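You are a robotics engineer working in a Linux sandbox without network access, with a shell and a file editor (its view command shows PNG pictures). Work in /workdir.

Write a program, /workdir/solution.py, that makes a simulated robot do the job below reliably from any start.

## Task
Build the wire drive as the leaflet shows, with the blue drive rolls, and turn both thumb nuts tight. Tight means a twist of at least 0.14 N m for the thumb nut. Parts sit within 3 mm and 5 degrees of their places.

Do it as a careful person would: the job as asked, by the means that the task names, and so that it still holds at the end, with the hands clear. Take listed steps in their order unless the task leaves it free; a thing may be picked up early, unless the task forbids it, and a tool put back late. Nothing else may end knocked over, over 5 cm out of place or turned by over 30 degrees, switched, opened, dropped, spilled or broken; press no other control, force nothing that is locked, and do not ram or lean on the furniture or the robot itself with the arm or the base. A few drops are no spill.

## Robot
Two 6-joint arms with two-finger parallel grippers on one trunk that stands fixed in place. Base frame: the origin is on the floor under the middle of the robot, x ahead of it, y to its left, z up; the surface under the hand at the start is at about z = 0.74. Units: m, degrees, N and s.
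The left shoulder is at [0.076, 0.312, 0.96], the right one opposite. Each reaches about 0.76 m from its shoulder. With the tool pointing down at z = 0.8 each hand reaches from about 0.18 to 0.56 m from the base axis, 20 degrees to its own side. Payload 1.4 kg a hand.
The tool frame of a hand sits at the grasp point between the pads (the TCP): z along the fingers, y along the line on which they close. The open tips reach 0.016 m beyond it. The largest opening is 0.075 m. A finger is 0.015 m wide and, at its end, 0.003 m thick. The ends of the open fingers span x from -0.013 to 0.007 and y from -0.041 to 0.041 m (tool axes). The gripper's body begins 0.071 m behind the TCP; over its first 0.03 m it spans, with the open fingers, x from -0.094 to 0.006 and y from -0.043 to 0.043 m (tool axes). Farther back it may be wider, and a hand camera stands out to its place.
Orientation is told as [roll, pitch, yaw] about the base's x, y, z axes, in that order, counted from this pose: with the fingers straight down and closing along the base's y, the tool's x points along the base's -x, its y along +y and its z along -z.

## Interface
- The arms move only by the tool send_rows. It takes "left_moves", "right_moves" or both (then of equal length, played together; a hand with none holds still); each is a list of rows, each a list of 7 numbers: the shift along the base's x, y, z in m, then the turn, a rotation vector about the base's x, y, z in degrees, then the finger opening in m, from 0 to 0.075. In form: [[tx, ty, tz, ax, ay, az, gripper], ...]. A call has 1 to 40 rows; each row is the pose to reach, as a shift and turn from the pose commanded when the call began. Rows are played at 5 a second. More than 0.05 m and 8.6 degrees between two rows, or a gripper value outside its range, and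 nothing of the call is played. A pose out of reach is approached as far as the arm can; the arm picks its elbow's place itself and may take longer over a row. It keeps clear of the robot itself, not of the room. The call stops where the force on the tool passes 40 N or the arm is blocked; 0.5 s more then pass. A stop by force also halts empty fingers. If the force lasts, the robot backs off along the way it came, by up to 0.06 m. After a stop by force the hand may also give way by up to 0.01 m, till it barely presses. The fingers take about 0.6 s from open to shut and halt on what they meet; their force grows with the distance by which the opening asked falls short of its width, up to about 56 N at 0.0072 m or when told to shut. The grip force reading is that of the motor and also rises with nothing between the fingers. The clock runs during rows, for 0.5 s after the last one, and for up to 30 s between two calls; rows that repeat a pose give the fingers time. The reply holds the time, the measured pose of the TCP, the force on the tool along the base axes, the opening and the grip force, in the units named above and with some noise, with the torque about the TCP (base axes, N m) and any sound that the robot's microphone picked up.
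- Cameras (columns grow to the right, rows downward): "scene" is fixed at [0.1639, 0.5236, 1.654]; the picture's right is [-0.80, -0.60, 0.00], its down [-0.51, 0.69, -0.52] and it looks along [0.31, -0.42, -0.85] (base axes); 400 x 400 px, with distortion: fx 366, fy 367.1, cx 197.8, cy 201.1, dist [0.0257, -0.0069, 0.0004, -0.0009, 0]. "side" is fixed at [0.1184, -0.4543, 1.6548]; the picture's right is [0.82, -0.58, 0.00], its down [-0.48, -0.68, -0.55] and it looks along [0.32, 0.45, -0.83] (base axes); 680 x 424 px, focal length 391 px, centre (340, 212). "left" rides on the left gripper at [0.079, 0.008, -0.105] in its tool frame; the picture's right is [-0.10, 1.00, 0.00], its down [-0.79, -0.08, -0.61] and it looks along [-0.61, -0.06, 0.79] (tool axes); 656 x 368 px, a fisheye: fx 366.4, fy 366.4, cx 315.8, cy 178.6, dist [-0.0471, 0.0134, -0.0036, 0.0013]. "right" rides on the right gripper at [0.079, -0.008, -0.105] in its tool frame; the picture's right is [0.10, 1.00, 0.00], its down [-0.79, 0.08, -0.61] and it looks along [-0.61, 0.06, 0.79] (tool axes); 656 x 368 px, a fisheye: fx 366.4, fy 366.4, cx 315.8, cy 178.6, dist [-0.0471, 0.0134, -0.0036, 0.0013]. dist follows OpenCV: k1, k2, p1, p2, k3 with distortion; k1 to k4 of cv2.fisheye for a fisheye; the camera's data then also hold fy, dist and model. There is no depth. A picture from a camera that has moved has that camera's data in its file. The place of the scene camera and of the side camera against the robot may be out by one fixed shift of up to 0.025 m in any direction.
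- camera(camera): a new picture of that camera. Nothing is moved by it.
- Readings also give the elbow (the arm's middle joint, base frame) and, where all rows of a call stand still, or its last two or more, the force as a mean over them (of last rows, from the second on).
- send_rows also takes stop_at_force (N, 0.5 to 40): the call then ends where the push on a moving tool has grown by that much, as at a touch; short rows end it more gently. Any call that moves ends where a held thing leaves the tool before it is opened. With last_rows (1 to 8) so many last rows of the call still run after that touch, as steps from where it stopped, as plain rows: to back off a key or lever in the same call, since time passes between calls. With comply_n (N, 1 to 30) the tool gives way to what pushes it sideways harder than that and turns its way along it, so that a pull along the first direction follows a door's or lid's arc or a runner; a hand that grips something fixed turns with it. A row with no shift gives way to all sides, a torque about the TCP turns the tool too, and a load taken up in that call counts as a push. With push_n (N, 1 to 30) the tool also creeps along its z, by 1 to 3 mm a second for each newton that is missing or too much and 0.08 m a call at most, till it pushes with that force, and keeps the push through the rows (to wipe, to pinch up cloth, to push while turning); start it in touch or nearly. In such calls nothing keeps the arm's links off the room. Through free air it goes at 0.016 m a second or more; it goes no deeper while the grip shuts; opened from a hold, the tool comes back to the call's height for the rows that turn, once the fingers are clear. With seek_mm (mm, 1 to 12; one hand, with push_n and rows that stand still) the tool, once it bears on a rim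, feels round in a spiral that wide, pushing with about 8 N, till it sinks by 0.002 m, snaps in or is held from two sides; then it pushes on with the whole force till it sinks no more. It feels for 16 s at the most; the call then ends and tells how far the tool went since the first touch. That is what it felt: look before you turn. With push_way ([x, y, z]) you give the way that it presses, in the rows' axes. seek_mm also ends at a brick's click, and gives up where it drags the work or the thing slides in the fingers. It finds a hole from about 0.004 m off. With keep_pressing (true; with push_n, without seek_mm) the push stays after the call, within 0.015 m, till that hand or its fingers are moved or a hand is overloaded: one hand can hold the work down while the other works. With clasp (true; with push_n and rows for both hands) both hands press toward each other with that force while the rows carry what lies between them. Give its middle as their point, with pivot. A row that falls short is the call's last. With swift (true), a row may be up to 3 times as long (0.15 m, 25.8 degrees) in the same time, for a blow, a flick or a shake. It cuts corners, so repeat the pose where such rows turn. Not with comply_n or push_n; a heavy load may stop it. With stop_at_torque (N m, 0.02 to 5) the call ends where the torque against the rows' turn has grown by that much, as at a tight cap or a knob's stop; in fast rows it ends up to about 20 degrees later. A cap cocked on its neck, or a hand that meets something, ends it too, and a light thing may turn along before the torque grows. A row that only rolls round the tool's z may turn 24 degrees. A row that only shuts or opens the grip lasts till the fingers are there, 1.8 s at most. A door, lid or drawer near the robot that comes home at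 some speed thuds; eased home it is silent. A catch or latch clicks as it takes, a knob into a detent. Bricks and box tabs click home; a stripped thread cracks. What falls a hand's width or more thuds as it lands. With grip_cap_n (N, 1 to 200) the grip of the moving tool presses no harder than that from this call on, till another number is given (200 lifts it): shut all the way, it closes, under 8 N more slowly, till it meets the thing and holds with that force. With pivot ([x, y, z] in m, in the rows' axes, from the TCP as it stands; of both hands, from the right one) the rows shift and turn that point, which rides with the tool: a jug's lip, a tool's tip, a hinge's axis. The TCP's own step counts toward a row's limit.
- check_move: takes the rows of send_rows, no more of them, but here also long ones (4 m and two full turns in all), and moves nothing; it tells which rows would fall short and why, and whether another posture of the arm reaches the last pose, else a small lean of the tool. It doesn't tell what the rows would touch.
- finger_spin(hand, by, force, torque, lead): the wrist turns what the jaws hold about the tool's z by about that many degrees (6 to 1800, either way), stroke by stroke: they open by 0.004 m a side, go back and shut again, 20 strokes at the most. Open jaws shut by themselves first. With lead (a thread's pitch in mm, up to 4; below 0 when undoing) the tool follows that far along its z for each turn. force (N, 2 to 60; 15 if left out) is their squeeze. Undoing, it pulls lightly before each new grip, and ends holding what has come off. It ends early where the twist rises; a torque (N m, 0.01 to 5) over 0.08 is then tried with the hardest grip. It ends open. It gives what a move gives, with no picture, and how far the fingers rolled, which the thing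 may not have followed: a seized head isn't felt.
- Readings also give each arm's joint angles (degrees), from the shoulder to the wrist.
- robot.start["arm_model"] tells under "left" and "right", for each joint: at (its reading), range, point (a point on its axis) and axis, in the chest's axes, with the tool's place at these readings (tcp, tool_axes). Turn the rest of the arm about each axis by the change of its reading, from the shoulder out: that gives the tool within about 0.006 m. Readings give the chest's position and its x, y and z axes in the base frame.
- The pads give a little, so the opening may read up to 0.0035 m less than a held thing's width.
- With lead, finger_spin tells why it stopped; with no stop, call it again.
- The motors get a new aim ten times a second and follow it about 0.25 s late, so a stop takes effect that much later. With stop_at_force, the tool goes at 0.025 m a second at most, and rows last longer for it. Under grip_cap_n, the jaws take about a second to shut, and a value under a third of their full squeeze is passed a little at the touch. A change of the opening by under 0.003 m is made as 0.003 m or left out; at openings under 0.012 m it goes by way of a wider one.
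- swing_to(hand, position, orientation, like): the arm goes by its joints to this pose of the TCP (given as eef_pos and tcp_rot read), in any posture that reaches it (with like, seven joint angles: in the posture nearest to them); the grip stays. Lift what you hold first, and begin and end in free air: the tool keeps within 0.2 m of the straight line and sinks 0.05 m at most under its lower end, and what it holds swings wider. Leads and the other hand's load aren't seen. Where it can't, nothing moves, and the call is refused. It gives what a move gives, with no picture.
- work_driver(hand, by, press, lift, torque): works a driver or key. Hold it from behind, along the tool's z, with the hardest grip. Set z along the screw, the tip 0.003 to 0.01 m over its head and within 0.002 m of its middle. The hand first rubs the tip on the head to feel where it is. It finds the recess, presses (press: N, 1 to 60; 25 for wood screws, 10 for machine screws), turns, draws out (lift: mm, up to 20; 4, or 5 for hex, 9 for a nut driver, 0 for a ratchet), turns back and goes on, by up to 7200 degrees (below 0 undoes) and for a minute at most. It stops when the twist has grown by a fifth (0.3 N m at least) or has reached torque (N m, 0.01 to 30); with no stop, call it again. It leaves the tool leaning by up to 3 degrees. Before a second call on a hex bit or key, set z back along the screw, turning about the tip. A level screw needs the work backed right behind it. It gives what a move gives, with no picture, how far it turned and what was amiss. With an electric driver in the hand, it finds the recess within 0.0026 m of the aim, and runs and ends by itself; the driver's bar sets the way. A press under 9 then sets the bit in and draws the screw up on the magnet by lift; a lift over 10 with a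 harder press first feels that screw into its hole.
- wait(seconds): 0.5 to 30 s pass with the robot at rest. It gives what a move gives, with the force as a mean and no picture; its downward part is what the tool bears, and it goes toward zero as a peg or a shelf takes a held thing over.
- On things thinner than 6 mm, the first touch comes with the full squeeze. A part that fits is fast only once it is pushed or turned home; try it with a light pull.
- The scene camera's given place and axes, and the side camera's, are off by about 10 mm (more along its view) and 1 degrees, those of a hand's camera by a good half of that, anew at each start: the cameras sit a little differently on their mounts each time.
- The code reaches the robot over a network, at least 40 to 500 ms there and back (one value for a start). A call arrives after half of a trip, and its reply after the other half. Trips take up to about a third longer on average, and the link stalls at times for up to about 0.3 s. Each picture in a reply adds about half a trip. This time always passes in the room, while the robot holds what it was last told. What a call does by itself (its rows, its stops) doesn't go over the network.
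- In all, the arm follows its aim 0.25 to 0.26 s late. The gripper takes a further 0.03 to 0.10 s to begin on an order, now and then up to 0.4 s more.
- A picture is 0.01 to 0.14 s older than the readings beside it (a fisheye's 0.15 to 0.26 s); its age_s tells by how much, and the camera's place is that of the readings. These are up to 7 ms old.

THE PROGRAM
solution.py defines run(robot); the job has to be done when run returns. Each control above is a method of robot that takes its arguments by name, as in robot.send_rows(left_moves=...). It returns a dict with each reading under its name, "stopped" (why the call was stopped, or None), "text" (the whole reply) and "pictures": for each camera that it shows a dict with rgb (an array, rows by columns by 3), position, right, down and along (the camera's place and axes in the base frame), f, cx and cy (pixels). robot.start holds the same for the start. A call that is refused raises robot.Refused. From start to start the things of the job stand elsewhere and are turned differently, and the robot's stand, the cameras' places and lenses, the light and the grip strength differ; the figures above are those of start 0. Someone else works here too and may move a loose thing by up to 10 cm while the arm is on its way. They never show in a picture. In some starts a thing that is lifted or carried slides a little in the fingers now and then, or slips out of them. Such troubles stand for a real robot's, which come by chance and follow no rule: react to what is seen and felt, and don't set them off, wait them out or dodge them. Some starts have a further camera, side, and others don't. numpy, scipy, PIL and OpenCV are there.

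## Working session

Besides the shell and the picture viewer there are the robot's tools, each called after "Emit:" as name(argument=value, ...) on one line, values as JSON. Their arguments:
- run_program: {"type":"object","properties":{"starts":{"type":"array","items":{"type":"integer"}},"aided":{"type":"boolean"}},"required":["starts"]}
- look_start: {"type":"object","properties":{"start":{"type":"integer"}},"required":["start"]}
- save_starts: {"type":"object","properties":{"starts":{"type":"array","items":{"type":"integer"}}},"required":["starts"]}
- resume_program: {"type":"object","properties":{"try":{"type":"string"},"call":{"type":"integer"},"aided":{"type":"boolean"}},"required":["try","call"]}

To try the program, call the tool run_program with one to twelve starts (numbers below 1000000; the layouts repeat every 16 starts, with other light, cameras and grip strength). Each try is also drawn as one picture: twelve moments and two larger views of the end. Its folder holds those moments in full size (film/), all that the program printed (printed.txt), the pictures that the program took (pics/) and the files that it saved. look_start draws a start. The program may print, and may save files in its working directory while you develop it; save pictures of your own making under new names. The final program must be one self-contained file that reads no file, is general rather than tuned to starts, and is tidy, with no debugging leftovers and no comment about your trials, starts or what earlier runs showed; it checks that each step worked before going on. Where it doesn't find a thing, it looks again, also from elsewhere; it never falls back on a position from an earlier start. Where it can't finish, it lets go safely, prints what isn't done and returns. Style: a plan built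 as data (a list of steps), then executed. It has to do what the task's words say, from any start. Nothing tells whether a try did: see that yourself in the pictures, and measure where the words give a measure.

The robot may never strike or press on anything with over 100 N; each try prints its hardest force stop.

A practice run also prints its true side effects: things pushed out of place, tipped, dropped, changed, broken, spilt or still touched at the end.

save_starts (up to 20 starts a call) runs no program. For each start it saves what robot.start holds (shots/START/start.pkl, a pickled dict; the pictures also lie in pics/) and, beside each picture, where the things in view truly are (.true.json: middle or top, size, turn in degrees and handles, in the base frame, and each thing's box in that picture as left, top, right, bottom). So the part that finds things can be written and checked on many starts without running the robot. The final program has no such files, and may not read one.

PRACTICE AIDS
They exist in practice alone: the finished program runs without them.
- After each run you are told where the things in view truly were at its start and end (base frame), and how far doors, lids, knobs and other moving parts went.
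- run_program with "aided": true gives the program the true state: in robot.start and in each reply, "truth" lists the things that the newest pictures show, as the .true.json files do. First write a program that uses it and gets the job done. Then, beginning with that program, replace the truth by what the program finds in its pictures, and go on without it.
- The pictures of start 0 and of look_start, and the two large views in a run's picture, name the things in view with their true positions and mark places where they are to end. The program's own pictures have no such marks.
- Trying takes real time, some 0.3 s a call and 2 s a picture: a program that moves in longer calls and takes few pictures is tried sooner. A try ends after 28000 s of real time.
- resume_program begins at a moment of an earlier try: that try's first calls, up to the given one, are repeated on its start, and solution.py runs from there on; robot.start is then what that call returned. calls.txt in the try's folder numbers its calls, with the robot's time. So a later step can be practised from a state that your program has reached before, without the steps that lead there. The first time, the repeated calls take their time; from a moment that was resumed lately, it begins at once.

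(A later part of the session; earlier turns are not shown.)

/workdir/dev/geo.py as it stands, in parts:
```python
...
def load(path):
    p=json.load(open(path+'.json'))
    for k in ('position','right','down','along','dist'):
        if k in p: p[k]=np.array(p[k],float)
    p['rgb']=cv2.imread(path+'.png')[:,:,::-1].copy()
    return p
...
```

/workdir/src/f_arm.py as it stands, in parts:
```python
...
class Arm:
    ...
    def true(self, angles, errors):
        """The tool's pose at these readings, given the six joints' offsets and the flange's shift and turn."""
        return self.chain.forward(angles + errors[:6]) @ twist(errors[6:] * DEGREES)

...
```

```bash
cd /workdir; cat src/f_arm.py src/g_find.py src/h_bench.py
```

```text
# ---------------------------------------------------------------- moving one arm

# The joints stick within about these angles of their aim. Shaking the aim by as much lets them creep to it.
STICKING = np.array([0.28, 0.8, -0.7, 0.6, 0.4, 0.45])
FADING = (2.2, -2.0, 1.8, -1.6, 1.4, -1.2, 1.0, -0.8, 0.0, 0.0)
DEGREES = np.r_[np.ones(3), np.full(3, math.pi / 180)]


class Trouble(Exception):
    """A step did not work out."""


def read_pose(reply, side):
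    roll, pitch, yaw = reply[side + "_tcp_rot"]
    return pose(np.array(reply[side + "_eef_pos"]) * 1000, turn("z", yaw) @ turn("y", pitch) @ turn("x", roll) @ DOWN)


def pointing(yaw, tilt):
    """The tool pointing down, then tipped away from its camera and turned about the upright."""
    return turn("z", yaw) @ turn("y", -tilt) @ DOWN


def mount_of(view, tool, opening):
    """The camera's true pose in the tool's frame, from where the fingers show in its picture."""
    view.frame = given = inv(tool) @ view.given
    shape, fits = hand_shape(round(opening)), []
    for depth in (-14, -7, 0, 7, 14):
        place = pose(given[:3, 2] * depth)
        for _, old, new in best_slides(view, shape, place, (), 50, 2):
            start = pose(place[:3, 3] + (view.rays(new) - view.rays(old)) * 110)
            fits.append(fit([view], shape, start, belief(7, 0.35), expected=np.eye(4), sigmas=(4, 3, 2, 1.4, 1, 0.8)))
    return inv(max(fits, key=lambda f: f.score).place) @ given


class Arm:
    """Moves the tool to true poses, making up for the joints' friction and for the errors of their readings."""

    def __init__(self, robot, side, start):
        self.robot, self.side = robot, side
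        self.chain = Chain(start, side)
        self.errors = np.zeros(12)
        self.sag = np.array([0, -0.2, -0.12, 0, 0, 0])
        self.note(start)
        self.command, self.home = self.read, self.read
        self.asked = min(self.opening, 75.0)
        self.mount = mount_of(View(start["pictures"][side]), self.read, self.opening)

    def note(self, reply):
        self.reply = reply
        self.read = read_pose(reply, self.side)
        self.opening = reply[self.side + "_opening"] * 1000
        self.force = np.array(reply[self.side + "_contact_force"], float)

    def true(self, angles, errors):
        """The tool's pose at these readings, given the six joints' offsets and the flange's shift and turn."""
        return self.chain.forward(angles + errors[:6]) @ twist(errors[6:] * DEGREES)

    def angles(self, tool):
        """The readings at which the tool truly has this pose."""
        return self.chain.solve(tool @ inv(twist(self.errors[6:] * DEGREES))) - self.errors[:6]

    @property
    def tool(self):
        return self.true(self.chain.solve(self.read), self.errors)

    @property
    def aim(self):
        return self.true(self.chain.solve(self.command) - self.sag, self.errors)

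    def look(self):
        view = View(self.robot.camera(camera=self.side)["pictures"][self.side])
        view.arm, view.angles = self, self.chain.solve(self.read)
        view.tool = self.tool
        view.frame = view.tool @ self.mount
        view.covers = [(hand_shape(round(self.opening)), view.tool)]
        return view

    def play(self, tools, shakes=(), opening=None, **options):
        """Sends the poses as rows, the last of them shaken."""
        self.asked = self.asked if opening is None else float(np.clip(opening, 0, 75))
        shakes = np.r_[np.zeros(len(tools) - len(shakes)), shakes]
        sticking = STICKING * (1, max(0.8, norm(tools[-1][:2, 3] - self.chain.base[:2]) / 380), 1, 1, 1, 1)
        commands = [self.chain.forward(self.angles(tool) + self.sag + sticking * shake) for tool, shake in zip(tools, shakes)]
        for first in range(0, len(commands), 40):
            part = commands[first:first + 40]
            rows = [[*((c[:3, 3] - self.command[:3, 3]) / 1000).tolist(),
                     *np.degrees(rotvec(c @ inv(self.command))).tolist(), self.asked / 1000] for c in part]
            self.note(self.robot.send_rows(**{self.side + "_moves": rows}, **options))
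            self.command = part[-1]
            if self.reply["stopped"] or "out of reach" in self.reply["text"]:
                self.command = self.read
                return False
        return True

    def way(self, *goals, step=40.0, begin=None):
        """Poses along straight lines, turning as the joints do."""
        here, tools = self.aim if begin is None else begin, []
        for goal in goals:
            a, b = self.angles(here), self.angles(goal)
            turned = sum(angle(self.chain.forward(a + (b - a) * (k + 1) / 4) @ inv(self.chain.forward(a + (b - a) * k / 4)))
                         for k in range(4))
            count = max(math.ceil(norm(goal[:3, 3] - here[:3, 3]) / step), math.ceil(turned / 6.5), 1)
            for share in np.arange(1, count) / count:
                tools.append(pose(here[:3, 3] + share * (goal[:3, 3] - here[:3, 3]), self.true(a + share * (b - a), self.errors)))
            tools.append(goal)
            here = goal
        return tools

    def go(self, *goals, opening=None, step=40.0):
        if not self.play(self.way(*goals, step=step), opening=opening):
            raise Trouble("the %s arm was stopped: %s" % (self.side, self.reply["stopped"] or "out of reach"))

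    def settle(self, *goals, opening=None, step=40.0):
        """Goes there and comes to rest in the middle of the friction, so that further small moves are exact."""
        if not self.play(self.way(*goals, step=step) + [goals[-1]] * (len(FADING) + 1), FADING, opening):
            raise Trouble("the %s arm was stopped: %s" % (self.side, self.reply["stopped"] or "out of reach"))
        self.sag += 0.3 * np.clip(self.chain.solve(self.command) - self.chain.solve(self.read) - self.sag, -0.4, 0.4)

    def grip(self, opening, **options):
        self.play([self.aim], opening=opening, **options)


# ---------------------------------------------------------------- finding things on the green mat

TABLE_HEIGHT = 740.0


def tints(view):
    """Per pixel, against the mat: the logarithms of red / green, of blue / green and of the brightness."""
    if view.tints is None:
        logs = np.log(cv2.GaussianBlur(view.rgb.astype(np.float32), (0, 0), 0.7) + 4)
        raw = np.dstack([logs[..., 0] - logs[..., 1], logs[..., 2] - logs[..., 1], logs[..., 1]])
        sample = raw[::3, ::3].reshape(-1, 3)
        green = -(sample[:, 0] + sample[:, 1]) / 2
        sample = sample[(green > 0.13) & (green < 0.33) & (sample[:, 0] < -0.02) & (sample[:, 1] < -0.08) & (sample[:, 2] > 3.6)]
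        view.tints = raw - np.float32(np.median(sample, axis=0) if len(sample) > 200 else (-0.2, -0.25, 4.6))
    return view.tints


def plate_guesses(views, count=3):
    """Likely places of the plate, best first: a grey rectangle with mat all round. It may lie the other way round."""
    cell = 4.0
    xs, ys = np.arange(60, 900, cell), np.arange(-760, 760, cell)
    grid = np.dstack([*np.meshgrid(xs, ys), np.full((len(ys), len(xs)), TABLE_HEIGHT - TABLE)])
    grey, mat, seen = np.zeros((3,) + grid.shape[:2], np.float32)
    for view in views:
        u, v, light = cv2.split(tints(view))
        pixels = view.project(grid).astype(np.float32)
        free = view.inside(pixels) & (apply(inv(view.frame), grid)[..., 2] > 50)
        for shape, place in view.covers:
            free[free] = ~shape.hides(apply(inv(place), view.frame[:3, 3]), apply(inv(place), grid[free]), 1.0)
        free &= cv2.remap(light, pixels, None, cv2.INTER_LINEAR) > -0.6
        for total, mask in ((grey, (np.hypot(u - 0.3, v - 0.13) < 0.16) & (light < 0.85)), (mat, np.hypot(u, v) < 0.12)):
            total += free * cv2.remap(mask.astype(np.float32), pixels, None, cv2.INTER_LINEAR)
        seen += free
    grey, mat = (2 * grey - seen) / (seen + 0.2), (mat - 0.7 * grey) / (seen + 0.2)
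    x, y = np.meshgrid(*[np.arange(-40, 41) * cell] * 2)
    yaws, scores = np.arange(-180, 0, 5), []
    for a in np.radians(yaws):
        out = np.maximum(np.abs(x * math.cos(a) + y * math.sin(a)) - 88, np.abs(y * math.cos(a) - x * math.sin(a)) - 60)
        inner, rim = np.float32(out < 0), np.float32((out > 0) & (out < 30))
        scores.append(cv2.filter2D(grey, -1, inner / inner.sum()) + cv2.filter2D(mat, -1, rim / rim.sum()))
    best, guesses = np.max(scores, axis=0), []
    for _ in range(count):
        row, column = np.unravel_index(best.argmax(), best.shape)
        guesses.append(pose(grid[row, column], turn("z", yaws[np.argmax([s[row, column] for s in scores])])))
        best[norm(grid - grid[row, column], axis=2) < 100] = -9
    return guesses


# ---------------------------------------------------------------- what is known of the bench

TRAVEL_HEIGHT = TABLE_HEIGHT + 135
TILTS = (0, 8, 16, 24, 32, 40)
SPREADS = np.r_[1.2, 1.0, 1.0, 1.5, 2.0, 1.5, 1.0, 1.0, 1.0, 0.3, 0.3, 0.3]


class Thing:
    def __init__(self, kind, place):
        self.kind, self.place = kind, place


def grip_pose(kind, closing, tilt, floor):
    """The tool's pose in the part's frame."""
    tool = pointing(closing, tilt)
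    tips = apply(tool, ((7, 0, 18.3), (-3, 0, 18.3)))
    pad = apply(tool, (1, 0, 12))
    return shift(kind.hold[0] - pad[0], kind.hold[1] - pad[1], floor - tips[:, 2].min()) @ tool


def strain(arm, tool):
    """How awkward this pose is for the arm: 0 is easy, from 1 on it is out of bounds."""
    q = arm.angles(tool)
    low, high = arm.chain.range.T
    margin = np.minimum(q - low, high - q)
    wrist, camera = apply(tool, arm.chain.wrist), apply(tool, (79, 0, -105))
    return max(0.0, (48 - q[2]) / 30, (22 - margin.min()) / 18, (230 - min(wrist[0], camera[0])) / 60,
               (260 - norm((wrist - arm.chain.base)[:2])) / 100)


class Bench:
    """The plate, the loose things and the fitted ones, and the arms' errors as they show against the plate."""

    def __init__(self, arms):
        self.arms = arms
        self.plate = None
        self.sights, self.loose, self.fitted = [], [], []

    def assembly(self, plate=None):
        plate = self.plate if plate is None else plate
        return [(PLATE, plate)] + [(thing.kind.shape, plate @ thing.place) for thing in self.fitted]

    def solids(self, without=None):
        return self.assembly() + [(t.kind.shape, t.place) for t in self.loose if t is not without]

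    def add_sight(self, view, found):
        """Takes in one more view of the plate, and fits the plate's place and both arms' errors to all of them."""
        weight = inv(inv(found.information + belief(50, 20)) * 2 + inv(belief(0.3, 0.1)))
        self.sights.append((view.arm, view.angles, inv(found.place) @ view.tool, weight))
        self.plate = upright(found.place) if self.plate is None else self.plate
        state = np.r_[self.plate[:3, 3], heading(self.plate), np.concatenate([arm.errors for arm in self.arms])]
        prior = np.r_[0, 0, 1.5 ** -2, 0, np.tile(SPREADS ** -2.0, len(self.arms))]
        for _ in range(3 if len(self.sights) < 4 else 2):
            left, right = np.diag(prior), -prior * (state - np.eye(len(state))[2] * (TABLE_HEIGHT - TABLE))
            for arm, angles, seen, weight in self.sights:
                own = np.r_[0:4, 4 + 12 * self.arms.index(arm) + np.arange(12)]

                def miss(x):
                    return untwist(seen @ inv(arm.true(angles, x[4:])) @ pose(x[:3], turn("z", x[3])))

                now = miss(state[own])
                slope = np.array([miss(state[own] + 0.01 * e) - now for e in np.eye(16)]).T * 100
                trust = weight / (1 + now @ weight @ now / 400) if len(self.sights) > 3 and seen is not self.sights[-1][2] else weight
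                left[np.ix_(own, own)] += slope.T @ trust @ slope
                right[own] -= slope.T @ trust @ now
            state = state + np.linalg.solve(left, right)
        self.plate = pose(state[:3], turn("z", state[3]))
        for k, arm in enumerate(self.arms):
            arm.errors = state[4 + 12 * k:16 + 12 * k]

    def clearance(self, tool, opening, without=None, rises=(0, 12, 25, 45)):
        """The least distance of the hand from all else, here and on its way up."""
        cloud = apply(tool, hand_cloud(round(opening)))
        least = cloud[:, 2].min() - (self.plate[2, 3] + TABLE) + 6
        cloud = np.vstack([cloud + (0, 0, rise) for rise in rises])
        for shape, place in self.solids(without):
            points = apply(inv(place), cloud)
            points = points[norm(points - shape.centre, axis=1) < shape.radius + 10]
            if len(points):
                least = min(least, shape.distance(points).min())
        return least

    def cost(self, arm, tool, opening, without=None):
        worst = strain(arm, tool)
        if max(worst, strain(arm, pose((*tool[:2, 3], TRAVEL_HEIGHT), tool))) >= 1:
            return math.inf
        room = self.clearance(tool, opening, without)
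        return math.inf if room < 0.8 else 3 * worst ** 2 + max(0, 7 - room) ** 2 / 10 + (arm.angles(tool)[5] / 110) ** 2

    def carries(self, thing, goal):
        """Ways to carry the thing to the goal, best first: cost, arm, grip, width, and its places at both ends."""
        kind, ways = thing.kind, []
        for arm in self.arms:
            for tilt, floor in itertools.product(TILTS, kind.floors):
                ends = []
                for place, gap in ((thing.place, 14), (goal, 7)):
                    ends.append({closing: self.cost(arm, place @ grip_pose(kind, closing, tilt, floor), width + gap, thing)
                                 for closing, width in kind.widths.items()})
                first, last = ends
                for closing, width in kind.widths.items():
                    other = min(last, key=last.get) if kind.round else closing
                    ways.append((first[closing] + last[other] + ((tilt - 10) / 22) ** 2 + (floor - kind.floors[0]) / 6, arm, grip_pose(kind, closing, tilt, floor),
                                 width, goal @ turn("z", other - closing)))
        return sorted((way for way in ways if way[0] < math.inf), key=lambda way: way[0])


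def viewpoint(target, yaw, tilt, distance):
    """The tool's pose from which its camera sees the target beside the fingers, from this far."""
    tool = pointing(yaw, tilt)
    return pose(target - apply(tool, (79 - 0.45 * distance, 0, -105 + 0.89 * distance)), tool)


def bearing(arm, point):
    x, y = point[:2] - arm.chain.base[:2]
    return math.degrees(math.atan2(y, x))


def search(view, shape, guesses, reach, prior, others=(), count=3):
    """The best fit of the shape within reach pixels of any of the guesses."""
    starts = [(score, swung(view, guess, old, new)) for guess in guesses
              for score, old, new in best_slides(view, shape, guess, others, reach, 2)]
    fits = [fit([view], shape, start, prior, others, sigmas=(4, 3, 2, 1.4, 1, 0.8))
            for _, start in sorted(starts, key=lambda s: -s[0])[:count]]
    return max(fits, key=lambda f: f.score, default=Fit(guesses[0], 0.0, 0.0, np.zeros((6, 6))))
```

```bash
cd /workdir; cat dev/lib.py dev/x1.py dev/t_plan.py; cat solution.py
```

```text
import glob,os,json,sys,pickle,time
_src=sorted(glob.glob('/workdir/src/*.py'))
for _f in _src: exec(compile(open(_f).read(),_f,'exec'))
np.set_printoptions(precision=2,suppress=True,linewidth=170)
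def loadpic(path):
    p=json.load(open(path+'.json'));p['rgb']=cv2.imread(path+'.png')[:,:,::-1].copy();return p
def loadview(path): return View(loadpic(path))
def draw(view,items,scale=2,crop=None,flip=True,gain=1.0):
    im=cv2.resize(np.clip(view.rgb[:,:,::-1]*float(gain),0,255).astype('uint8'),None,fx=scale,fy=scale,interpolation=cv2.INTER_CUBIC)
    cols=[(0,255,255),(255,0,255),(255,255,0),(0,0,255),(0,255,0)];allp=[]
    for i,(s,T) in enumerate(items):
        _,px,_,_=outline(view,s,T,[x for j,x in enumerate(items) if j!=i]);allp.append(px)
        for u,v in (px+0.5)*scale-0.5: 
            im[int(round(v)),int(round(u))]=cols[i%5]
            if scale>2: im[int(round(v)):int(round(v))+2,int(round(u)):int(round(u))+2]=cols[i%5]
    if crop:
        c=view.project(apply(items[0][1],items[0][0].centre))*scale;w,h=crop[0]*scale,crop[1]*scale
        im=cv2.getRectSubPix(im,(int(w),int(h)),(float(round(c[0]))+0.5,float(round(c[1]))+0.5))
    return im[::-1,::-1].copy() if flip and view.fisheye else im
def mont(path,ims,cols,labels=None):
    ims=[i.copy() for i in ims]
    if labels:
        for i,l in zip(ims,labels): cv2.putText(i,str(l),(3,13),0,0.45,(255,255,255),1)
    h=max(i.shape[0] for i in ims);w=max(i.shape[1] for i in ims)
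    ims=[np.pad(i,((0,h-i.shape[0]),(0,w-i.shape[1]),(0,0))) for i in ims]
    while len(ims)%cols: ims.append(np.zeros_like(ims[0]))
    cv2.imwrite(path,np.vstack([np.hstack(ims[i:i+cols]) for i in range(0,len(ims),cols)]))
def calibrate(make,P,free,obs,sigmas=(1.5,1,1,0.8,0.8),prior=None,poseprior=None):
    """obs: list of [view,place,others]; each has its own 6-dof pose. Fits the free dimension parameters."""
    P=dict(P);P0=dict(P)
    for sigma in sigmas:
        cache={};n=len(free)
        def shapes(v):
            a=getattr(v,'arg',())
            if a not in cache: cache[a]=make(P,*a),[make({**P,k:P[k]+1e-3},*a) for k in free]
            return cache[a]
        H=np.eye(n)/9.0;g=-np.array([P[k]-P0[k] for k in free])/9.0;keep=[]
        for k,w in (prior or {}).items(): i=free.index(k);H[i,i]+=w;g[i]-=w*(P[k]-P0[k])
        for o in obs:
            vs,T,others=o[:3];vs=vs if isinstance(vs,list) else [vs]
            A=np.zeros((6+n,6+n));b=np.zeros(6+n)
            for v in vs:
                S,Sd=shapes(v);pts,px,nr,sc=outline(v,S,T,others)
                if len(pts)<4: continue
                C=inv(v.frame)@T;eye=inv(C)[:3,3];allp,_=S.edges(eye)
                d={tuple(p):i for i,p in enumerate(allp)};idx=[d[tuple(p)] for p in pts]
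                off,w=v.candidates(px,nr,math.ceil(2.5*sigma));w=w*np.exp(-off**2/2/sigma**2);tot=w.sum(1);miss=(w*off).sum(1)/(tot+1e-9)
                tr=tot/(tot+0.15)*np.minimum(sc*S.step,5)/(12*sigma**2);seen=apply(C,pts)
                sl=np.stack([((v.pixels(seen+0.01*C[:3,k])-px)*nr).sum(1) for k in range(3)],1)*100
                cols=[]
                for s in Sd:
                    e=s.edges(eye)[0]
                    cols.append(((e[idx]-pts)*sl).sum(1)*1e3 if len(e)==len(allp) else np.zeros(len(pts)))
                J=np.hstack([sl,cross(pts,sl),np.array(cols).T]);A+=(J.T*tr)@J;b+=J.T@(tr*miss)
            A[:6,:6]+=belief(20,10) if poseprior is None else poseprior
            if len(o)>3: b[:6]-=poseprior@untwist(inv(o[3])@T)
            K=np.linalg.solve(A[:6,:6],np.c_[A[:6,6:],b[:6]]);H+=A[6:,6:]-A[6:,:6]@K[:,:n];g+=b[6:]-A[6:,:6]@K[:,n];keep.append(K)
        d=np.linalg.solve(H,g)
        for k,x in zip(free,d): P[k]+=x
        for o,K in zip(obs,keep): o[1]=o[1]@twist(K[:,n]-K[:,:n]@d)
    print(', '.join(f'{k}={P[k]:.2f}({s:.2f})' for k,s in zip(free,np.sqrt(np.diag(inv(H))))))
    return P
def rpy(e): return turn('z',e[2])@turn('y',e[1])@turn('x',e[0])@DOWN
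def toolpose(o,n): return pose(np.array(o[n+'_eef_pos'])*1000,rpy(o[n+'_tcp_rot']))
def startpkl(s): return pickle.load(open(f'/workdir/shots/{s}/start.pkl','rb'))
def mount_old(pic,tool,opening=75.0):
    """true camera pose in the tool frame"""
    v=View(pic);v.frame=inv(tool)@v.given;S=hand_shape(opening);best=None
    for dz in (-14,-7,0,7,14):
        T=pose(v.frame[:3,2]*dz)
        for sc,a,b in best_slides(v,S,T,(),50,2):
            f=fit([v],S,pose(T[:3,3]+(v.rays(b)-v.rays(a))*110),belief(7,0.35),expected=np.eye(4),sigmas=(4,3,2,1.4,1,0.8))
            if best is None or f.score>best.score: best=f
    return v.frame,inv(best.place)@v.frame,best.score
from t_plan import *
N=[0]
def snap(view,items,tag,scale=2):
    N[0]+=1;cv2.imwrite('s%02d_%s.png'%(N[0],tag),draw(view,items,scale))
def d6(a,b): return untwist(inv(a)@b)/DEGREES
def calibrate_all(robot):
    arms=[Arm(robot,n,robot.start) for n in ('left','right')];B=Bench(arms)
    for guess in plate_guesses([View(robot.start['pictures']['scene'])]):
        arm=min(arms,key=lambda a:norm(guess[:2,3]-a.chain.base[:2]));yaw=bearing(arm,guess[:3,3]);r=norm(guess[:2,3]-arm.chain.base[:2])
        tilt=np.clip(math.degrees(math.atan2(r-200,290))-27,0,35)
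        arm.go(pose(apply(pose(arm.chain.base,turn('z',yaw)),(280,0,990)),pointing(yaw,tilt)))
        v=arm.look();f=search(v,PLATE,[guess@turn('z',a+b) for a in (0,180) for b in (-8,0,8)],70,belief(30,6),count=6)
        print('first',f.score,f.place[:3,3],heading(f.place),lean(f.place))
        if f.score>0.4: break
    B.add_sight(v,f)
    for arm in sorted(arms,key=lambda a:a is not arm):
        c=B.plate[:3,3];y=bearing(arm,c)
        for dy,tilt,dist in ((0,20,300),(-60,10,250),(-20,0,230),(60,15,250),(0,35,270)):
            T=viewpoint(c,y+dy,tilt,dist)
            if strain(arm,T)>=1: print('skip',dy,tilt);continue
            arm.go(T);v=arm.look();f=search(v,PLATE,[B.plate],60,belief(10,3));print(arm.side,dy,tilt,round(f.score,2),d6(B.plate,f.place),T[:3,3])
            if f.score>0.4: B.add_sight(v,f)
        print(arm.errors,B.plate[:3,3],heading(B.plate));arm.go(arm.home)
    for arm,ang,seen,w in B.sights: print(untwist(seen@inv(arm.true(ang,arm.errors))@B.plate)/DEGREES)
    return B
def up(T,z): return pose((*T[:2,3],max(z,T[2,3])),T)
def pick(B,thing,way):
    _,arm,grip,width,goal=way;k=thing.kind
    rise=k.height+14-apply(grip,(7,0,16))[2]
    T=shift(0,0,rise)@thing.place@grip
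    arm.settle(up(arm.aim,TRAVEL_HEIGHT),up(T,TRAVEL_HEIGHT),T,opening=75)
    v=arm.look();others=B.solids(thing);yaws=np.arange(0,k.period,k.period/4) if k.round and k.period else (0,)
    f=search(v,k.shape,[thing.place@turn('z',a) for a in yaws],30,belief((6,6,2),(0.3,0.3,8)),others)
    print('seen',k.name,round(f.score,2),d6(thing.place,f.place));snap(v,[(k.shape,f.place)],'pre')
    if k.round: grip=turn('z',heading(thing.place)-heading(f.place))@grip;goal=goal@turn('z',heading(f.place)-heading(thing.place))
    P=upright(f.place);G=P@grip
    arm.settle(shift(0,0,rise)@G,G,opening=width+14,step=12)
    print('at grasp',d6(G,arm.tool))
    v=arm.look();f2=fit([v],k.shape,P,belief(1.0,(0.3,0.3,2)),others);print('again',round(f2.score,2),d6(P,f2.place));snap(v,[(k.shape,f2.place)],'at')
    arm.grip(0);print('closed',arm.opening,arm.reply[arm.side+'_gripper_force'],d6(G,arm.tool))
    held=inv(arm.tool)@upright(f2.place);held[1,3]-=apply(held,(*k.hold,k.floors[0]))[1]
    B.loose.remove(thing)
    return held,goal
def hover(B,arm,k,held,goal,rise,tag='hov',extra=()):
    T=shift(0,0,rise)@goal@inv(held)
    arm.settle(*extra,T)
    v=arm.look();h=fit([v],k.shape,v.tool@held,belief((1.5,1.5,1.0),(1.0,1.0,3)),B.assembly())
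    p=fit([v],PLATE,B.plate,belief(1.5,0.3),B.assembly()[1:]+[(k.shape,h.place)])
    print(tag,'tool err',(arm.tool[:3,3]-T[:3,3]),'held',round(h.score,2),d6(v.tool@held,h.place),'sd',np.sqrt(np.diag(inv(h.information+belief(9,9))))/DEGREES,'plate',round(p.score,2),d6(B.plate,p.place))
    snap(v,[(k.shape,h.place)]+B.assembly(p.place),tag)
    return inv(v.tool)@h.place,p.place
def lower(arm,a,b,n,amp,tail=(0.9,-0.7,0,0)):
    rows=[between(a,b,(i+1)/n) for i in range(n)]+[b]*len(tail)
    return arm.play(rows,np.r_[amp*(-1.0)**np.arange(n),tail])
def logged(f):
    def run(robot):
        import contextlib,traceback
        with open('out.txt','w',buffering=1) as o, contextlib.redirect_stdout(o):
            try: f(robot)
            except Exception: traceback.print_exc(file=o)
    return run
from lib import *
class R: pass
KINDS={k.name:k for k in (SMALL_GEAR,LARGE_GEAR,NUT,MIDDLE_GUIDE,INLET_GUIDE,LEFT_ARM,RIGHT_ARM,TENSIONER)};KINDS['drive roll']=BLUE_ROLL
def truth_things(lst):
    out={}
    for t in lst:
        if t['name'] not in KINDS: continue
        k=KINDS[t['name']];s=k.shape.skin;c=(s.min(0)+s.max(0))/2
        if k is TENSIONER: c=np.array([0,29.2,12])
        T=pose(np.array(t['centre'])*1000,turn('z',t['yaw']))@shift(-c[0],-c[1],0);T[2,3]=t['foot_top_z'][0]*1000
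        out[(t['name'],tuple(t['centre']))]=Thing(k,T)
    return list(out.values())
def truth_of(s):
    return truth_things(sum((json.load(open(f))['things'] for f in glob.glob(f'/workdir/shots/{s}/pics/*.true.json')),[]))
SEATS=[(SMALL_GEAR,shift(*SMALL_PIN,0))]+[(k,shift(*p,z)) for k,z in ((LARGE_GEAR,0),(BLUE_ROLL,8.3),(NUT,20.3)) for p in STUDS]+[(MIDDLE_GUIDE,shift(0,0,-6.5)),(INLET_GUIDE,shift(*INLET_POCKET,-6.5)),(LEFT_ARM,shift(*ARM_PINS[0],0)),(RIGHT_ARM,shift(*ARM_PINS[1],0))]+[(TENSIONER,shift(*p,0)) for p in SIDE_PINS]
if __name__=='__main__':
    P=pickle.load(open('dev/plates.pkl','rb'))
    for s in map(int,sys.argv[1:]):
        d=startpkl(s);B=Bench([Arm(None,n,d) for n in ('left','right')]);B.plate=upright(P[s]);B.plate[2,3]=790;B.loose=truth_of(s)
        print('---',s,B.plate[:3,3],heading(B.plate))
        for k,seat in SEATS:
            t0=time.time();best=None
            for th in B.loose:
                if th.kind is k:
                    w=B.carries(th,B.plate@seat)
                    if w and (best is None or w[0][0]<best[0][0]): best=(w[0],th,len(w))
            if best:
                (c,a,g,wd,goal),th,n=best;print(k.name,th.place[:2,3],a.side,round(c,2),n,'tilt',round(180-lean(g)),wd,a.angles(th.place@g).round(),a.angles(goal@g).round(),round(time.time()-t0,1));B.loose.remove(th)
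            else: print(k.name,'NONE',[t.place[:2,3] for t in B.loose if t.kind is k])
            B.fitted.append(Thing(k,seat))
import sys; sys.path.insert(0,'/workdir/dev')
from x1 import *
@logged
def run(robot):
    A=Arm(robot,'left',robot.start);c=A.chain
    def send(qs):
        cs=[c.forward(q) for q in qs]
        rows=[[*((x[:3,3]-A.command[:3,3])/1000).tolist(),*np.degrees(rotvec(x@inv(A.command))).tolist(),0.03] for x in cs]
        A.note(robot.send_rows(left_moves=rows));A.command=cs[-1]
    alt=lambda a:np.array(a)*(-1.0)**np.arange(len(a))
    F=alt([2.2,2,1.8,1.6,1.4,1.2,1,.8]);S=np.array([0.28,0.8,-0.7,0.6,0.4,0.45])
    pats={'old':np.outer(F,S),'j2lo':np.outer(F,S*[1,.7,1,1,1,1]),'j23lo':np.outer(F,S*[1,.7,.7,1,1,1]),'same':np.outer(F,S*[1,1,-1,-1,1,1]),'samelo':np.outer(F,S*[1,.7,-.7,-1,1,1]),
      'long':np.outer(alt(np.linspace(2,.6,14)),S),'flat':np.outer(alt([1.3]*6+[1,.8]),S),'w':np.outer(F,S*[1,.7,.7,1.6,1.5,1]),'slow':np.outer(np.repeat(alt([1.5,1.2,.95,.7,.5]),2),S),
      'tri':np.outer([2,0,-1.7,0,1.4,0,-1.1,0,.8],S)}
    G=[pose((480,80,840),pointing(-40,16)),pose((620,280,830),pointing(0,24))][int(robot.start['pictures']['scene']['position'][1]>0)]
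    A.go(shift(0,0,40)@G,G);q=c.solve(G);R=turn('z',bearing(A,G[:3,3]))[:3,:3];print(G[:3,3])
    for name,P in pats.items():
        E=[]
        for k in range(10):
            o=c.solve(shift(0,(-1)**(k//2)*5,14*(-1)**k)@G)
            send([o]*3+[(o+q)/2,q]+[q+p for p in P]+[q]*2);E.append(R.T@(A.read[:3,3]-G[:3,3]))
        E=np.array(E);print('%-7s'%name,'mean',E.mean(0),'sd',E.std(0,ddof=1),'from above',E[::2].mean(0),'sd',E[::2].std(0,ddof=1),'below',E[1::2].mean(0),'side memory',(E[[0,1,4,5,8,9],1].mean()-E[[2,3,6,7],1].mean()).round(2))
```

View /workdir/start0/pics/000_scene.png

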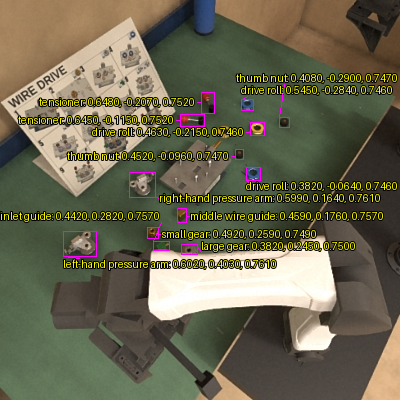

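```bash
cd /workdir; ls v | head -100; ls runs/015_start1 runs/015_start1/pics; cat runs/015_start1/out.txt | head -60; python3 -c "
import json;d=json.load(open('shots/1/pics/000_scene.true.json'));print(json.dumps(d)[:3000])"; ls shots/1/pics
```

```text
a.png
b.png
c.png
runs/015_start1:
calls.txt
film
film.png
out.txt
pics
printed.txt
s01_pre.png
s02_at.png
s03_hov.png
s04_hov.png
s05_hov.png
s06_pre.png
s07_at.png
s08_hov.png
s09_hov.png
s10_hov.png
solution.py

runs/015_start1/pics:
000_left.json
000_left.png
000_right.json
000_right.png
000_scene.json
000_scene.png
000_side.json
000_side.png
002_left.json
002_left.png
005_left.json
005_left.png
007_left.json
007_left.png
010_left.json
010_left.png
012_left.json
012_left.png
016_right.json
016_right.png
019_right.json
019_right.png
023_left.json
023_left.png
025_left.json
025_left.png
030_left.json
030_left.png
032_left.json
032_left.png
099_left.json
099_left.png
109_left.json
109_left.png
111_left.json
111_left.png
114_left.json
114_left.png
117_left.json
117_left.png
173_left.json
173_left.png
first 0.5150293224039039 [501.68  40.24 792.31] -89.0620631680957 2.63920773523788
left 0 20 0.56 [ 0.78  0.43 -1.2   0.15 -0.52 -0.02] [408.47 109.52 922.77]
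left -60 10 0.6 [-1.14 -0.58  0.48  0.08  0.37 -0.09] [502.02 111.09 899.59]
skip -20 0
left 60 15 0.61 [ 2.03 -1.32  1.83  0.18 -0.3  -0.14] [449.65  25.06 894.52]
left 0 35 0.62 [ 0.81  2.31  1.41  0.08 -0.33 -0.03] [404.62 111.63 876.14]
[-0.    0.12  0.45  0.72  1.87 -1.16 -1.17 -0.09 -2.07 -0.38 -0.34  0.05] [500.97  56.55 788.18] -89.27067306751357
right 0 20 0.64 [ 3.99 -1.1  -0.25 -1.06  0.75 -0.81] [416.96 -11.38 921.26]
skip -60 10
skip -20 0
skip 60 15
right 0 35 0.61 [ 0.61  3.09  0.33 -0.15  0.21 -0.49] [413.55 -14.13 874.64]
[ 1.22 -0.7   1.39 -0.96  1.72  0.18  0.12 -0.15 -0.54  0.01 -0.07  0.02] [498.74  52.54 787.94] -89.87683893833352
[-0.71 -0.46  1.12 -0.18 -0.06  0.1 ]
[ 0.21 -0.49  1.67 -0.17  0.24 -0.02]
[-0.37  0.1   0.7   0.06  0.24  0.01]
[-0.43  0.26 -0.61  0.03 -0.08  0.08]
[-0.03 -0.76 -0.86 -0.15  0.24 -0.04]
[ 0.57  0.88 -0.08 -0.18  0.25 -0.23]
[-0.55 -0.89  0.02  0.02 -0.06  0.35]
seen small gear 0.55 [-3.67 -4.87 -2.75 -1.59  1.56 14.46]
at grasp [-0.72 -0.18  0.36 -0.09 -0.1   0.12]
again 0.55 [ 0.45  0.01  0.02  0.03 -0.07  0.1 ]
closed 16.299999999999997 56.2 [-0.76 -0.05  0.37 -0.09 -0.1   0.12]
hov tool err [-0.64  0.31 -2.06] held 0.53 [ 0.48  0.16 -0.42  0.29 -0.5  -0.41] sd [1.08 0.83 1.18 2.11 1.58 2.11] plate 0.61 [ 1.32 -0.39  0.14  0.24 -0.06 -0.08]
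hov tool err [ 0.15  0.19 -1.84] held 0.5 [ 0.33  0.21 -0.29  0.21 -0.41  0.12] sd [1.12 0.85 1.22 2.17 1.66 2.2 ] plate 0.63 [ 1.05 -0.31  0.53  0.19 -0.15 -0.03]
TRY small gear 0 (0, 0) hover [-1.66 -0.04 20.49] end [0.61 0.01 4.85] IN [ 0.3 -1.2 -0.2]
TRY small gear 0 (0, 0) hover [-1.54 -0.15 17.  ] end [ 3.36  0.42 13.01] -- [ 1.4 -0.8  3.4]
TRY small gear 0 (0, 0) hover [ 0.18  0.28 21.77] end [1.37 0.6  9.24] IN [ 0.6 -0.7 -0.7]
TRY small gear 0 (1, 0) hover [ 0.8   0.22 21.35] end [ 3.5  -0.38 13.32] -- [ 2.  -0.3  2.4]
TRY small gear 0 (0, 1) hover [-0.11  1.57 22.76] end [ 2.72  1.32 12.84] -- [-1.2  0.8  2.3]
TRY small gear 0 (-1, 0) hover [-2.85 -0.62 18.89] end [ 3.29  0.62 13.  ] -- [ 0.  -0.1  2.5]
TRY small gear 0 (0, -1) hover [-0.22 -0.84 22.45] end [ 3.69 -0.82 13.2 ] -- [ 2.6 -1.1  3.2]
TRY small gear 0 (2, 0) hover [ 1.28 -0.12 20.56] end [ 5.47  0.28 13.11] -- [ 1.6 -0.2  2. ]
TRY small gear 0 (0, 2) hover [ 1.62  2.44 24.63] end [ 2.51  2.4  12.93] -- [-1.1  0.1  1.5]
TRY small gear 0 (-2, 0) hover [-2.95  0.18 18.9 ] end [ 0.55 -0.37  7.94] IN [ 0.7 -0.9  0.1]
TRY small gear 0 (0, -2) hover [ 0.76 -2.17 22.74] end [ 1.14 -0.66 11.86] -- [-0.7  0.2  0.6]
TRY small gear 1.5 (0, 0) hover [ 0.85  0.53 22.36] end [ 3.29  0.07 12.8 ] -- [-1.3  0.8  2.1]
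TRY small gear 1.5 (0, 0) hover [-0.21 -0.11 21.46] end [ 2.97  0.89 12.82] -- [ 0.4 -0.3  1.6]
TRY small gear 1.5 (0, 0) hover [-1.43 -0.12 18.99] end [ 3.51  0.09 13.  ] -- [ 2.1 -1.1  4.4]
TRY small gear 1.5 (1, 0) hover [ 1.55  0.39 21.44] end [ 3.55  0.29 13.01] -- [-0.3  0.7  2.3]
TRY small gear 1.5 (0, 1) hover [ 1.29  1.21 23.05] end [ 3.26  0.86 13.2 ] -- [ 1.7 -2.1  3. ]
TRY small gear 1.5 (-1, 0) hover [-1.74 -0.45 19.86] end [ 0.4  -0.51  8.93] IN [-0.4  0.8 -1.6]
TRY small gear 1.5 (0, -1) hover [-0.26 -0.83 22.86] end [ 3.38 -0.76 13.01] -- [ 0.9 -1.7  3.2]
TRY small gear 1.5 (2, 0) hover [ 2.54 -0.68 21.66] end [ 1.13 -0.41  6.64] IN [-0.6  0.8 -0.2]
TRY small gear 1.5 (0, 2) hover [-0.18  2.16 20.37] end [ 3.49  2.72 12.92] -- [ 0.4 -0.5  3. ]
TRY small gear 1.5 (-2, 0) hover [-2.07 -0.44 23.96] end [0.51 0.11 6.92] IN [ 0.8 -0.3 -0.1]
TRY small gear 1.5 (0, -2) hover [-1.58 -1.13 18.48] end [ 2.26 -1.85 13.02] -- [-1.4 -0.4  1.2]
hov tool err [ 1.11 -0.2  -0.05] held 0.53 [ 0.32  0.17 -0.22  0.21 -0.34  0.42] sd [1.1  0.82 1.21 2.15 1.65 2.19] plate 0.63 [ 1.03 -0.31  0.34  0.19 -0.11  0.01]
centre [ 1.12 -0.87  2.67]
centre [0.89 0.18 5.37]
seat [ 1.04  0.08 -1.54] [-0.8 -0.3  0.4]
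seen large gear 0.55 [-5.54 -6.15 -0.72 -1.4   1.55  9.07]
at grasp [-1.17 -0.28 -0.82  0.04 -0.24  0.12]
again 0.54 [ 0.52 -0.29 -0.52  0.05 -0.07 -0.27]
closed 20.400000000000002 55.9 [-1.3  -0.56 -0.9   0.04 -0.24  0.12]
hov tool err [-1.22  1.15 -3.46] held 0.49 [ 0.09  0.57 -0.43  0.73 -0.38  0.18] sd [0.37 0.56 0.61 0.86 0.87 0.72] plate 0.62 [0.31 0.32 0.36 0.07 0.02 0.04]
hov tool err [-1.23  0.76 -1.57] held 0.47 [ 0.17  0.23 -0.17  0.44 -0.21 -0.01] sd [0.37 0.56 0.63 0.87 0.89 0.74] plate 0.63 [ 1.29 -0.3   0.19  0.1   0.07 -0.07]
TRY large gear 0 (0, 0) hover [-1.5  -0.28 25.35] end [-0.49 -0.26 10.85] IN [-1.   0.6 -1.5]
TRY large gear 0 (0, 0) hover [-1.24  0.26 24.27] end [-0.62  0.09 12.05] IN [-0.7  0.8 -1.8]
{"time_s": 0.0, "things": [{"name": "small gear", "centre": [0.353, 0.11, 0.749], "size": [0.025, 0.025, 0.018], "yaw": -75.0, "tilt": 0, "foot_top_z": [0.74, 0.758], "box": [182, 200, 193, 212]}, {"name": "large gear", "centre": [0.493, 0.162, 0.75], "size": [0.04, 0.04, 0.02], "yaw": -62.0, "tilt": 0, "foot_top_z": [0.74, 0.76], "box": [228, 178, 240, 182]}, {"name": "drive roll", "centre": [0.557, -0.055, 0.746], "size": [0.04, 0.04, 0.012], "yaw": -105.0, "tilt": 0, "foot_top_z": [0.74, 0.752], "box": [270, 240, 287, 257]}, {"name": "left-hand pressure arm", "centre": [0.543, 0.388, 0.761], "size": [0.076, 0.056, 0.042], "yaw": -70.0, "tilt": 0, "foot_top_z": [0.74, 0.782], "box": [229, 114, 250, 135]}, {"name": "tensioner", "centre": [0.622, -0.127, 0.752], "size": [0.023, 0.075, 0.024], "yaw": -85.0, "tilt": 0, "foot_top_z": [0.74, 0.764], "box": [298, 262, 331, 278]}, {"name": "large gear", "centre": [0.333, 0.271, 0.75], "size": [0.04, 0.04, 0.02], "yaw": -79.0, "tilt": 0, "foot_top_z": [0.74, 0.76], "box": [166, 157, 181, 170]}, {"name": "drive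 roll", "centre": [0.531, -0.315, 0.746], "size": [0.04, 0.04, 0.012], "yaw": -105.0, "tilt": 0, "foot_top_z": [0.74, 0.752], "box": [290, 347, 311, 370]}, {"name": "right-hand pressure arm", "centre": [0.599, 0.252, 0.761], "size": [0.076, 0.056, 0.042], "yaw": -116.0, "tilt": 0, "foot_top_z": [0.74, 0.782], "box": [256, 144, 277, 169]}, {"name": "tensioner", "centre": [0.644, -0.227, 0.752], "size": [0.023, 0.075, 0.024], "yaw": -98.0, "tilt": 0, "foot_top_z": [0.74, 0.764], "box": [321, 303, 358, 315]}, {"name": "middle wire guide", "centre": [0.529, 0.22, 0.757], "size": [0.024, 0.014, 0.034], "yaw": -75.0, "tilt": 0, "foot_top_z": [0.74, 0.774], "box": [239, 158, 248, 172]}, {"name": "inlet guide", "centre": [0.49, 0.236, 0.757], "size": [0.043, 0.016, 0.034], "yaw": -96.0, "tilt": 0, "foot_top_z": [0.74, 0.774], "box": [226, 154, 232, 169]}, {"name": "thumb nut", "centre": [0.465, -0.158, 0.747], "size": [0.026, 0.026, 0.015], "yaw": -84.0, "tilt": 0, "foot_top_z": [0.74, 0.755], "box": [246, 285, 258, 299]}, {"name": "thumb nut", "centre": [0.458, -0.293, 0.747], "size": [0.026, 0.026, 0.015], "yaw": -90.0, "tilt": 0, "foot_top_z": [0.74, 0.755], "box": [257, 345, 271, 361]}, {"name": "drive roll", "centre": [0.463, -0.215, 0.746], "size": [0.04, 0.04, 0.012], "yaw": -90.0, "tilt": 0, "foot_top_z": [0.74, 0.752], "box": [248, 307, 266, 327]}]}
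000_left.json
000_left.png
000_left.true.json
000_right.json
000_right.png
000_right.true.json
000_scene.json
000_scene.png
000_scene.true.json
000_side.json
000_side.png
000_side.true.json
```

```bash
cd /workdir; python3 dev/mont.py v/a.png 2 0.6 0 runs/015_start1/s01_pre.png runs/015_start1/s03_hov.png runs/015_start1/s07_at.png runs/015_start1/s08_hov.png; cat dev/mont.py; cat runs/015_start1/solution.py; ls pics; cat dev/r5.py | head -50
```

```text
import sys,cv2,numpy as np
# usage: mont.py out cols scale rot files...
out,cols,sc,rot=sys.argv[1],int(sys.argv[2]),float(sys.argv[3]),int(sys.argv[4])
ims=[]
for f in sys.argv[5:]:
    im=cv2.imread(f)
    if rot: im=im[::-1,::-1].copy()
    im=cv2.resize(im,None,fx=sc,fy=sc,interpolation=cv2.INTER_CUBIC if sc>1 else cv2.INTER_AREA)
    cv2.putText(im,f.split('/')[-1][:-4],(4,14),0,0.45,(0,255,255),1);ims.append(im)
h=max(i.shape[0] for i in ims);w=max(i.shape[1] for i in ims)
ims=[np.pad(i,((0,h-i.shape[0]),(0,w-i.shape[1]),(0,0))) for i in ims]
while len(ims)%cols: ims.append(np.zeros_like(ims[0]))
cv2.imwrite(out,np.vstack([np.hstack(ims[i:i+cols]) for i in range(0,len(ims),cols)]))
import sys; sys.path.insert(0,'/workdir/dev')
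from x1 import *
def peck(arm,T,entry,rho,amp=1.4,phase=0):
    zs=np.r_[5,3.5,np.linspace(2,-5,12),-7,-9,-11,-11,-11,-11];n=len(zs)
    a=phase+np.arange(n)*2*math.pi/10;r=np.r_[0,rho/2,np.full(12,rho),rho/2,np.zeros(5)]
    arm.play([shift(ri*math.cos(ai),ri*math.sin(ai),entry+z)@T for ri,ai,z in zip(r,a,zs)],np.r_[amp*(-1.0)**np.arange(n-4),0.9,-0.7,0,0])
@logged
def run(robot):
    B=calibrate_all(robot);B.loose=truth_of(1)
    for (k,seat),entry in zip(SEATS[:2],(14.5,20)):
        w,th=min(((w[0],t) for t in B.loose if t.kind is k for w in [B.carries(t,B.plate@seat)] if w),key=lambda x:x[0][0]);arm=w[1]
        held,goal=pick(B,th,w);seat=inv(B.plate)@goal;T=goal@inv(held)
        held,plate=hover(B,arm,k,held,goal,38,extra=(up(arm.aim,TRAVEL_HEIGHT),up(T,TRAVEL_HEIGHT)))
        held,plate=hover(B,arm,k,held,plate@seat,entry+8 if k is SMALL_GEAR else 35)
        R=turn('z',bearing(arm,T[:3,3]));T=plate@seat@inv(held)
        def err(): return R[:3,:3].T@((arm.tool@held)[:3,3]-(plate@seat)[:3,3])
        for rho in (0,1.5):
          for off in [(0,0)]*3+[(r*x,r*y) for r in (1,2) for x,y in ((1,0),(0,1),(-1,0),(0,-1))]:
            O=pose(R[:3,:3]@(*off,0))
            arm.settle(shift(0,0,entry+7)@O@T,step=6);e0=err()
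            peck(arm,O@T,entry,rho);e1=err()
            print('TRY',k.name,rho,off,'hover',e0,'end',e1,'IN' if e1[2]<entry-4 else '--',arm.force,flush=True)
        arm.settle(shift(0,0,entry+7)@T,step=6)
        held,plate=hover(B,arm,k,held,plate@seat,entry+8);T=plate@seat@inv(held)
        for rho in (0,1.5,2.5,1.5):
            peck(arm,T,entry,rho)
            if err()[2]<entry-4: break
        arm.settle(shift(0,0,4)@T,step=3);print('centre',err());arm.settle(shift(0,0,4)@T,step=3);print('centre',err())
        lower(arm,arm.aim,shift(0,0,-6)@T,6,1.4);print('seat',err(),arm.force)
        arm.grip(w[3]+8);arm.go(shift(0,0,35)@arm.aim);B.fitted.append(Thing(k,seat))
import sys; sys.path.insert(0,'/workdir/dev')
from lib import *
_d=startpkl(1)
_M={n:mount_old(_d['pictures'][n],toolpose(_d,n)) for n in ('left','right')}
_C={n:Chain(_d,n) for n in _M}
_O={'left':([-0.12,0.07,0.2,1.02,1.97,-1.39],[-0.65,-0.59,0.1,-0.16,-0.07,0.17]),'right':([0.96,0.05,0.27,-0.53,1.2,0.08],[-1.68,1.25,0.51,-0.01,-0.17,-0.34])}
def view5(k):
    name=glob.glob('/workdir/runs/005_start1/pics/%03d_*t.png'%k)[0][:-4];n=name.split('_')[-1]
    v=loadview(name);tool=v.given@inv(_M[n][0]);c=_C[n]
    tool=c.forward(c.solve(tool)+_O[n][0])
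    v.frame=tool@twist(np.array(_O[n][1])*[1,1,1,.01745,.01745,.01745])@_M[n][1];v.covers=[(hand_shape(75.0),v.frame@inv(_M[n][1]))];v.k=k
    return v
def seek(v,S,T0,reach=25,prior=None,yaws=(0,)):
    best=None
    for y in yaws:
        T1=T0@turn('z',y)
        for sc,a,b in best_slides(v,S,T1,(),reach):
            T2=swung(v,T1,a,b)
            f=fit([v],S,T2,belief(2,(0.5,0.5,5)) if prior is None else prior,sigmas=(3,2,1.4,1,0.8))
            if best is None or f.score>best.score: best=f
    return best
```

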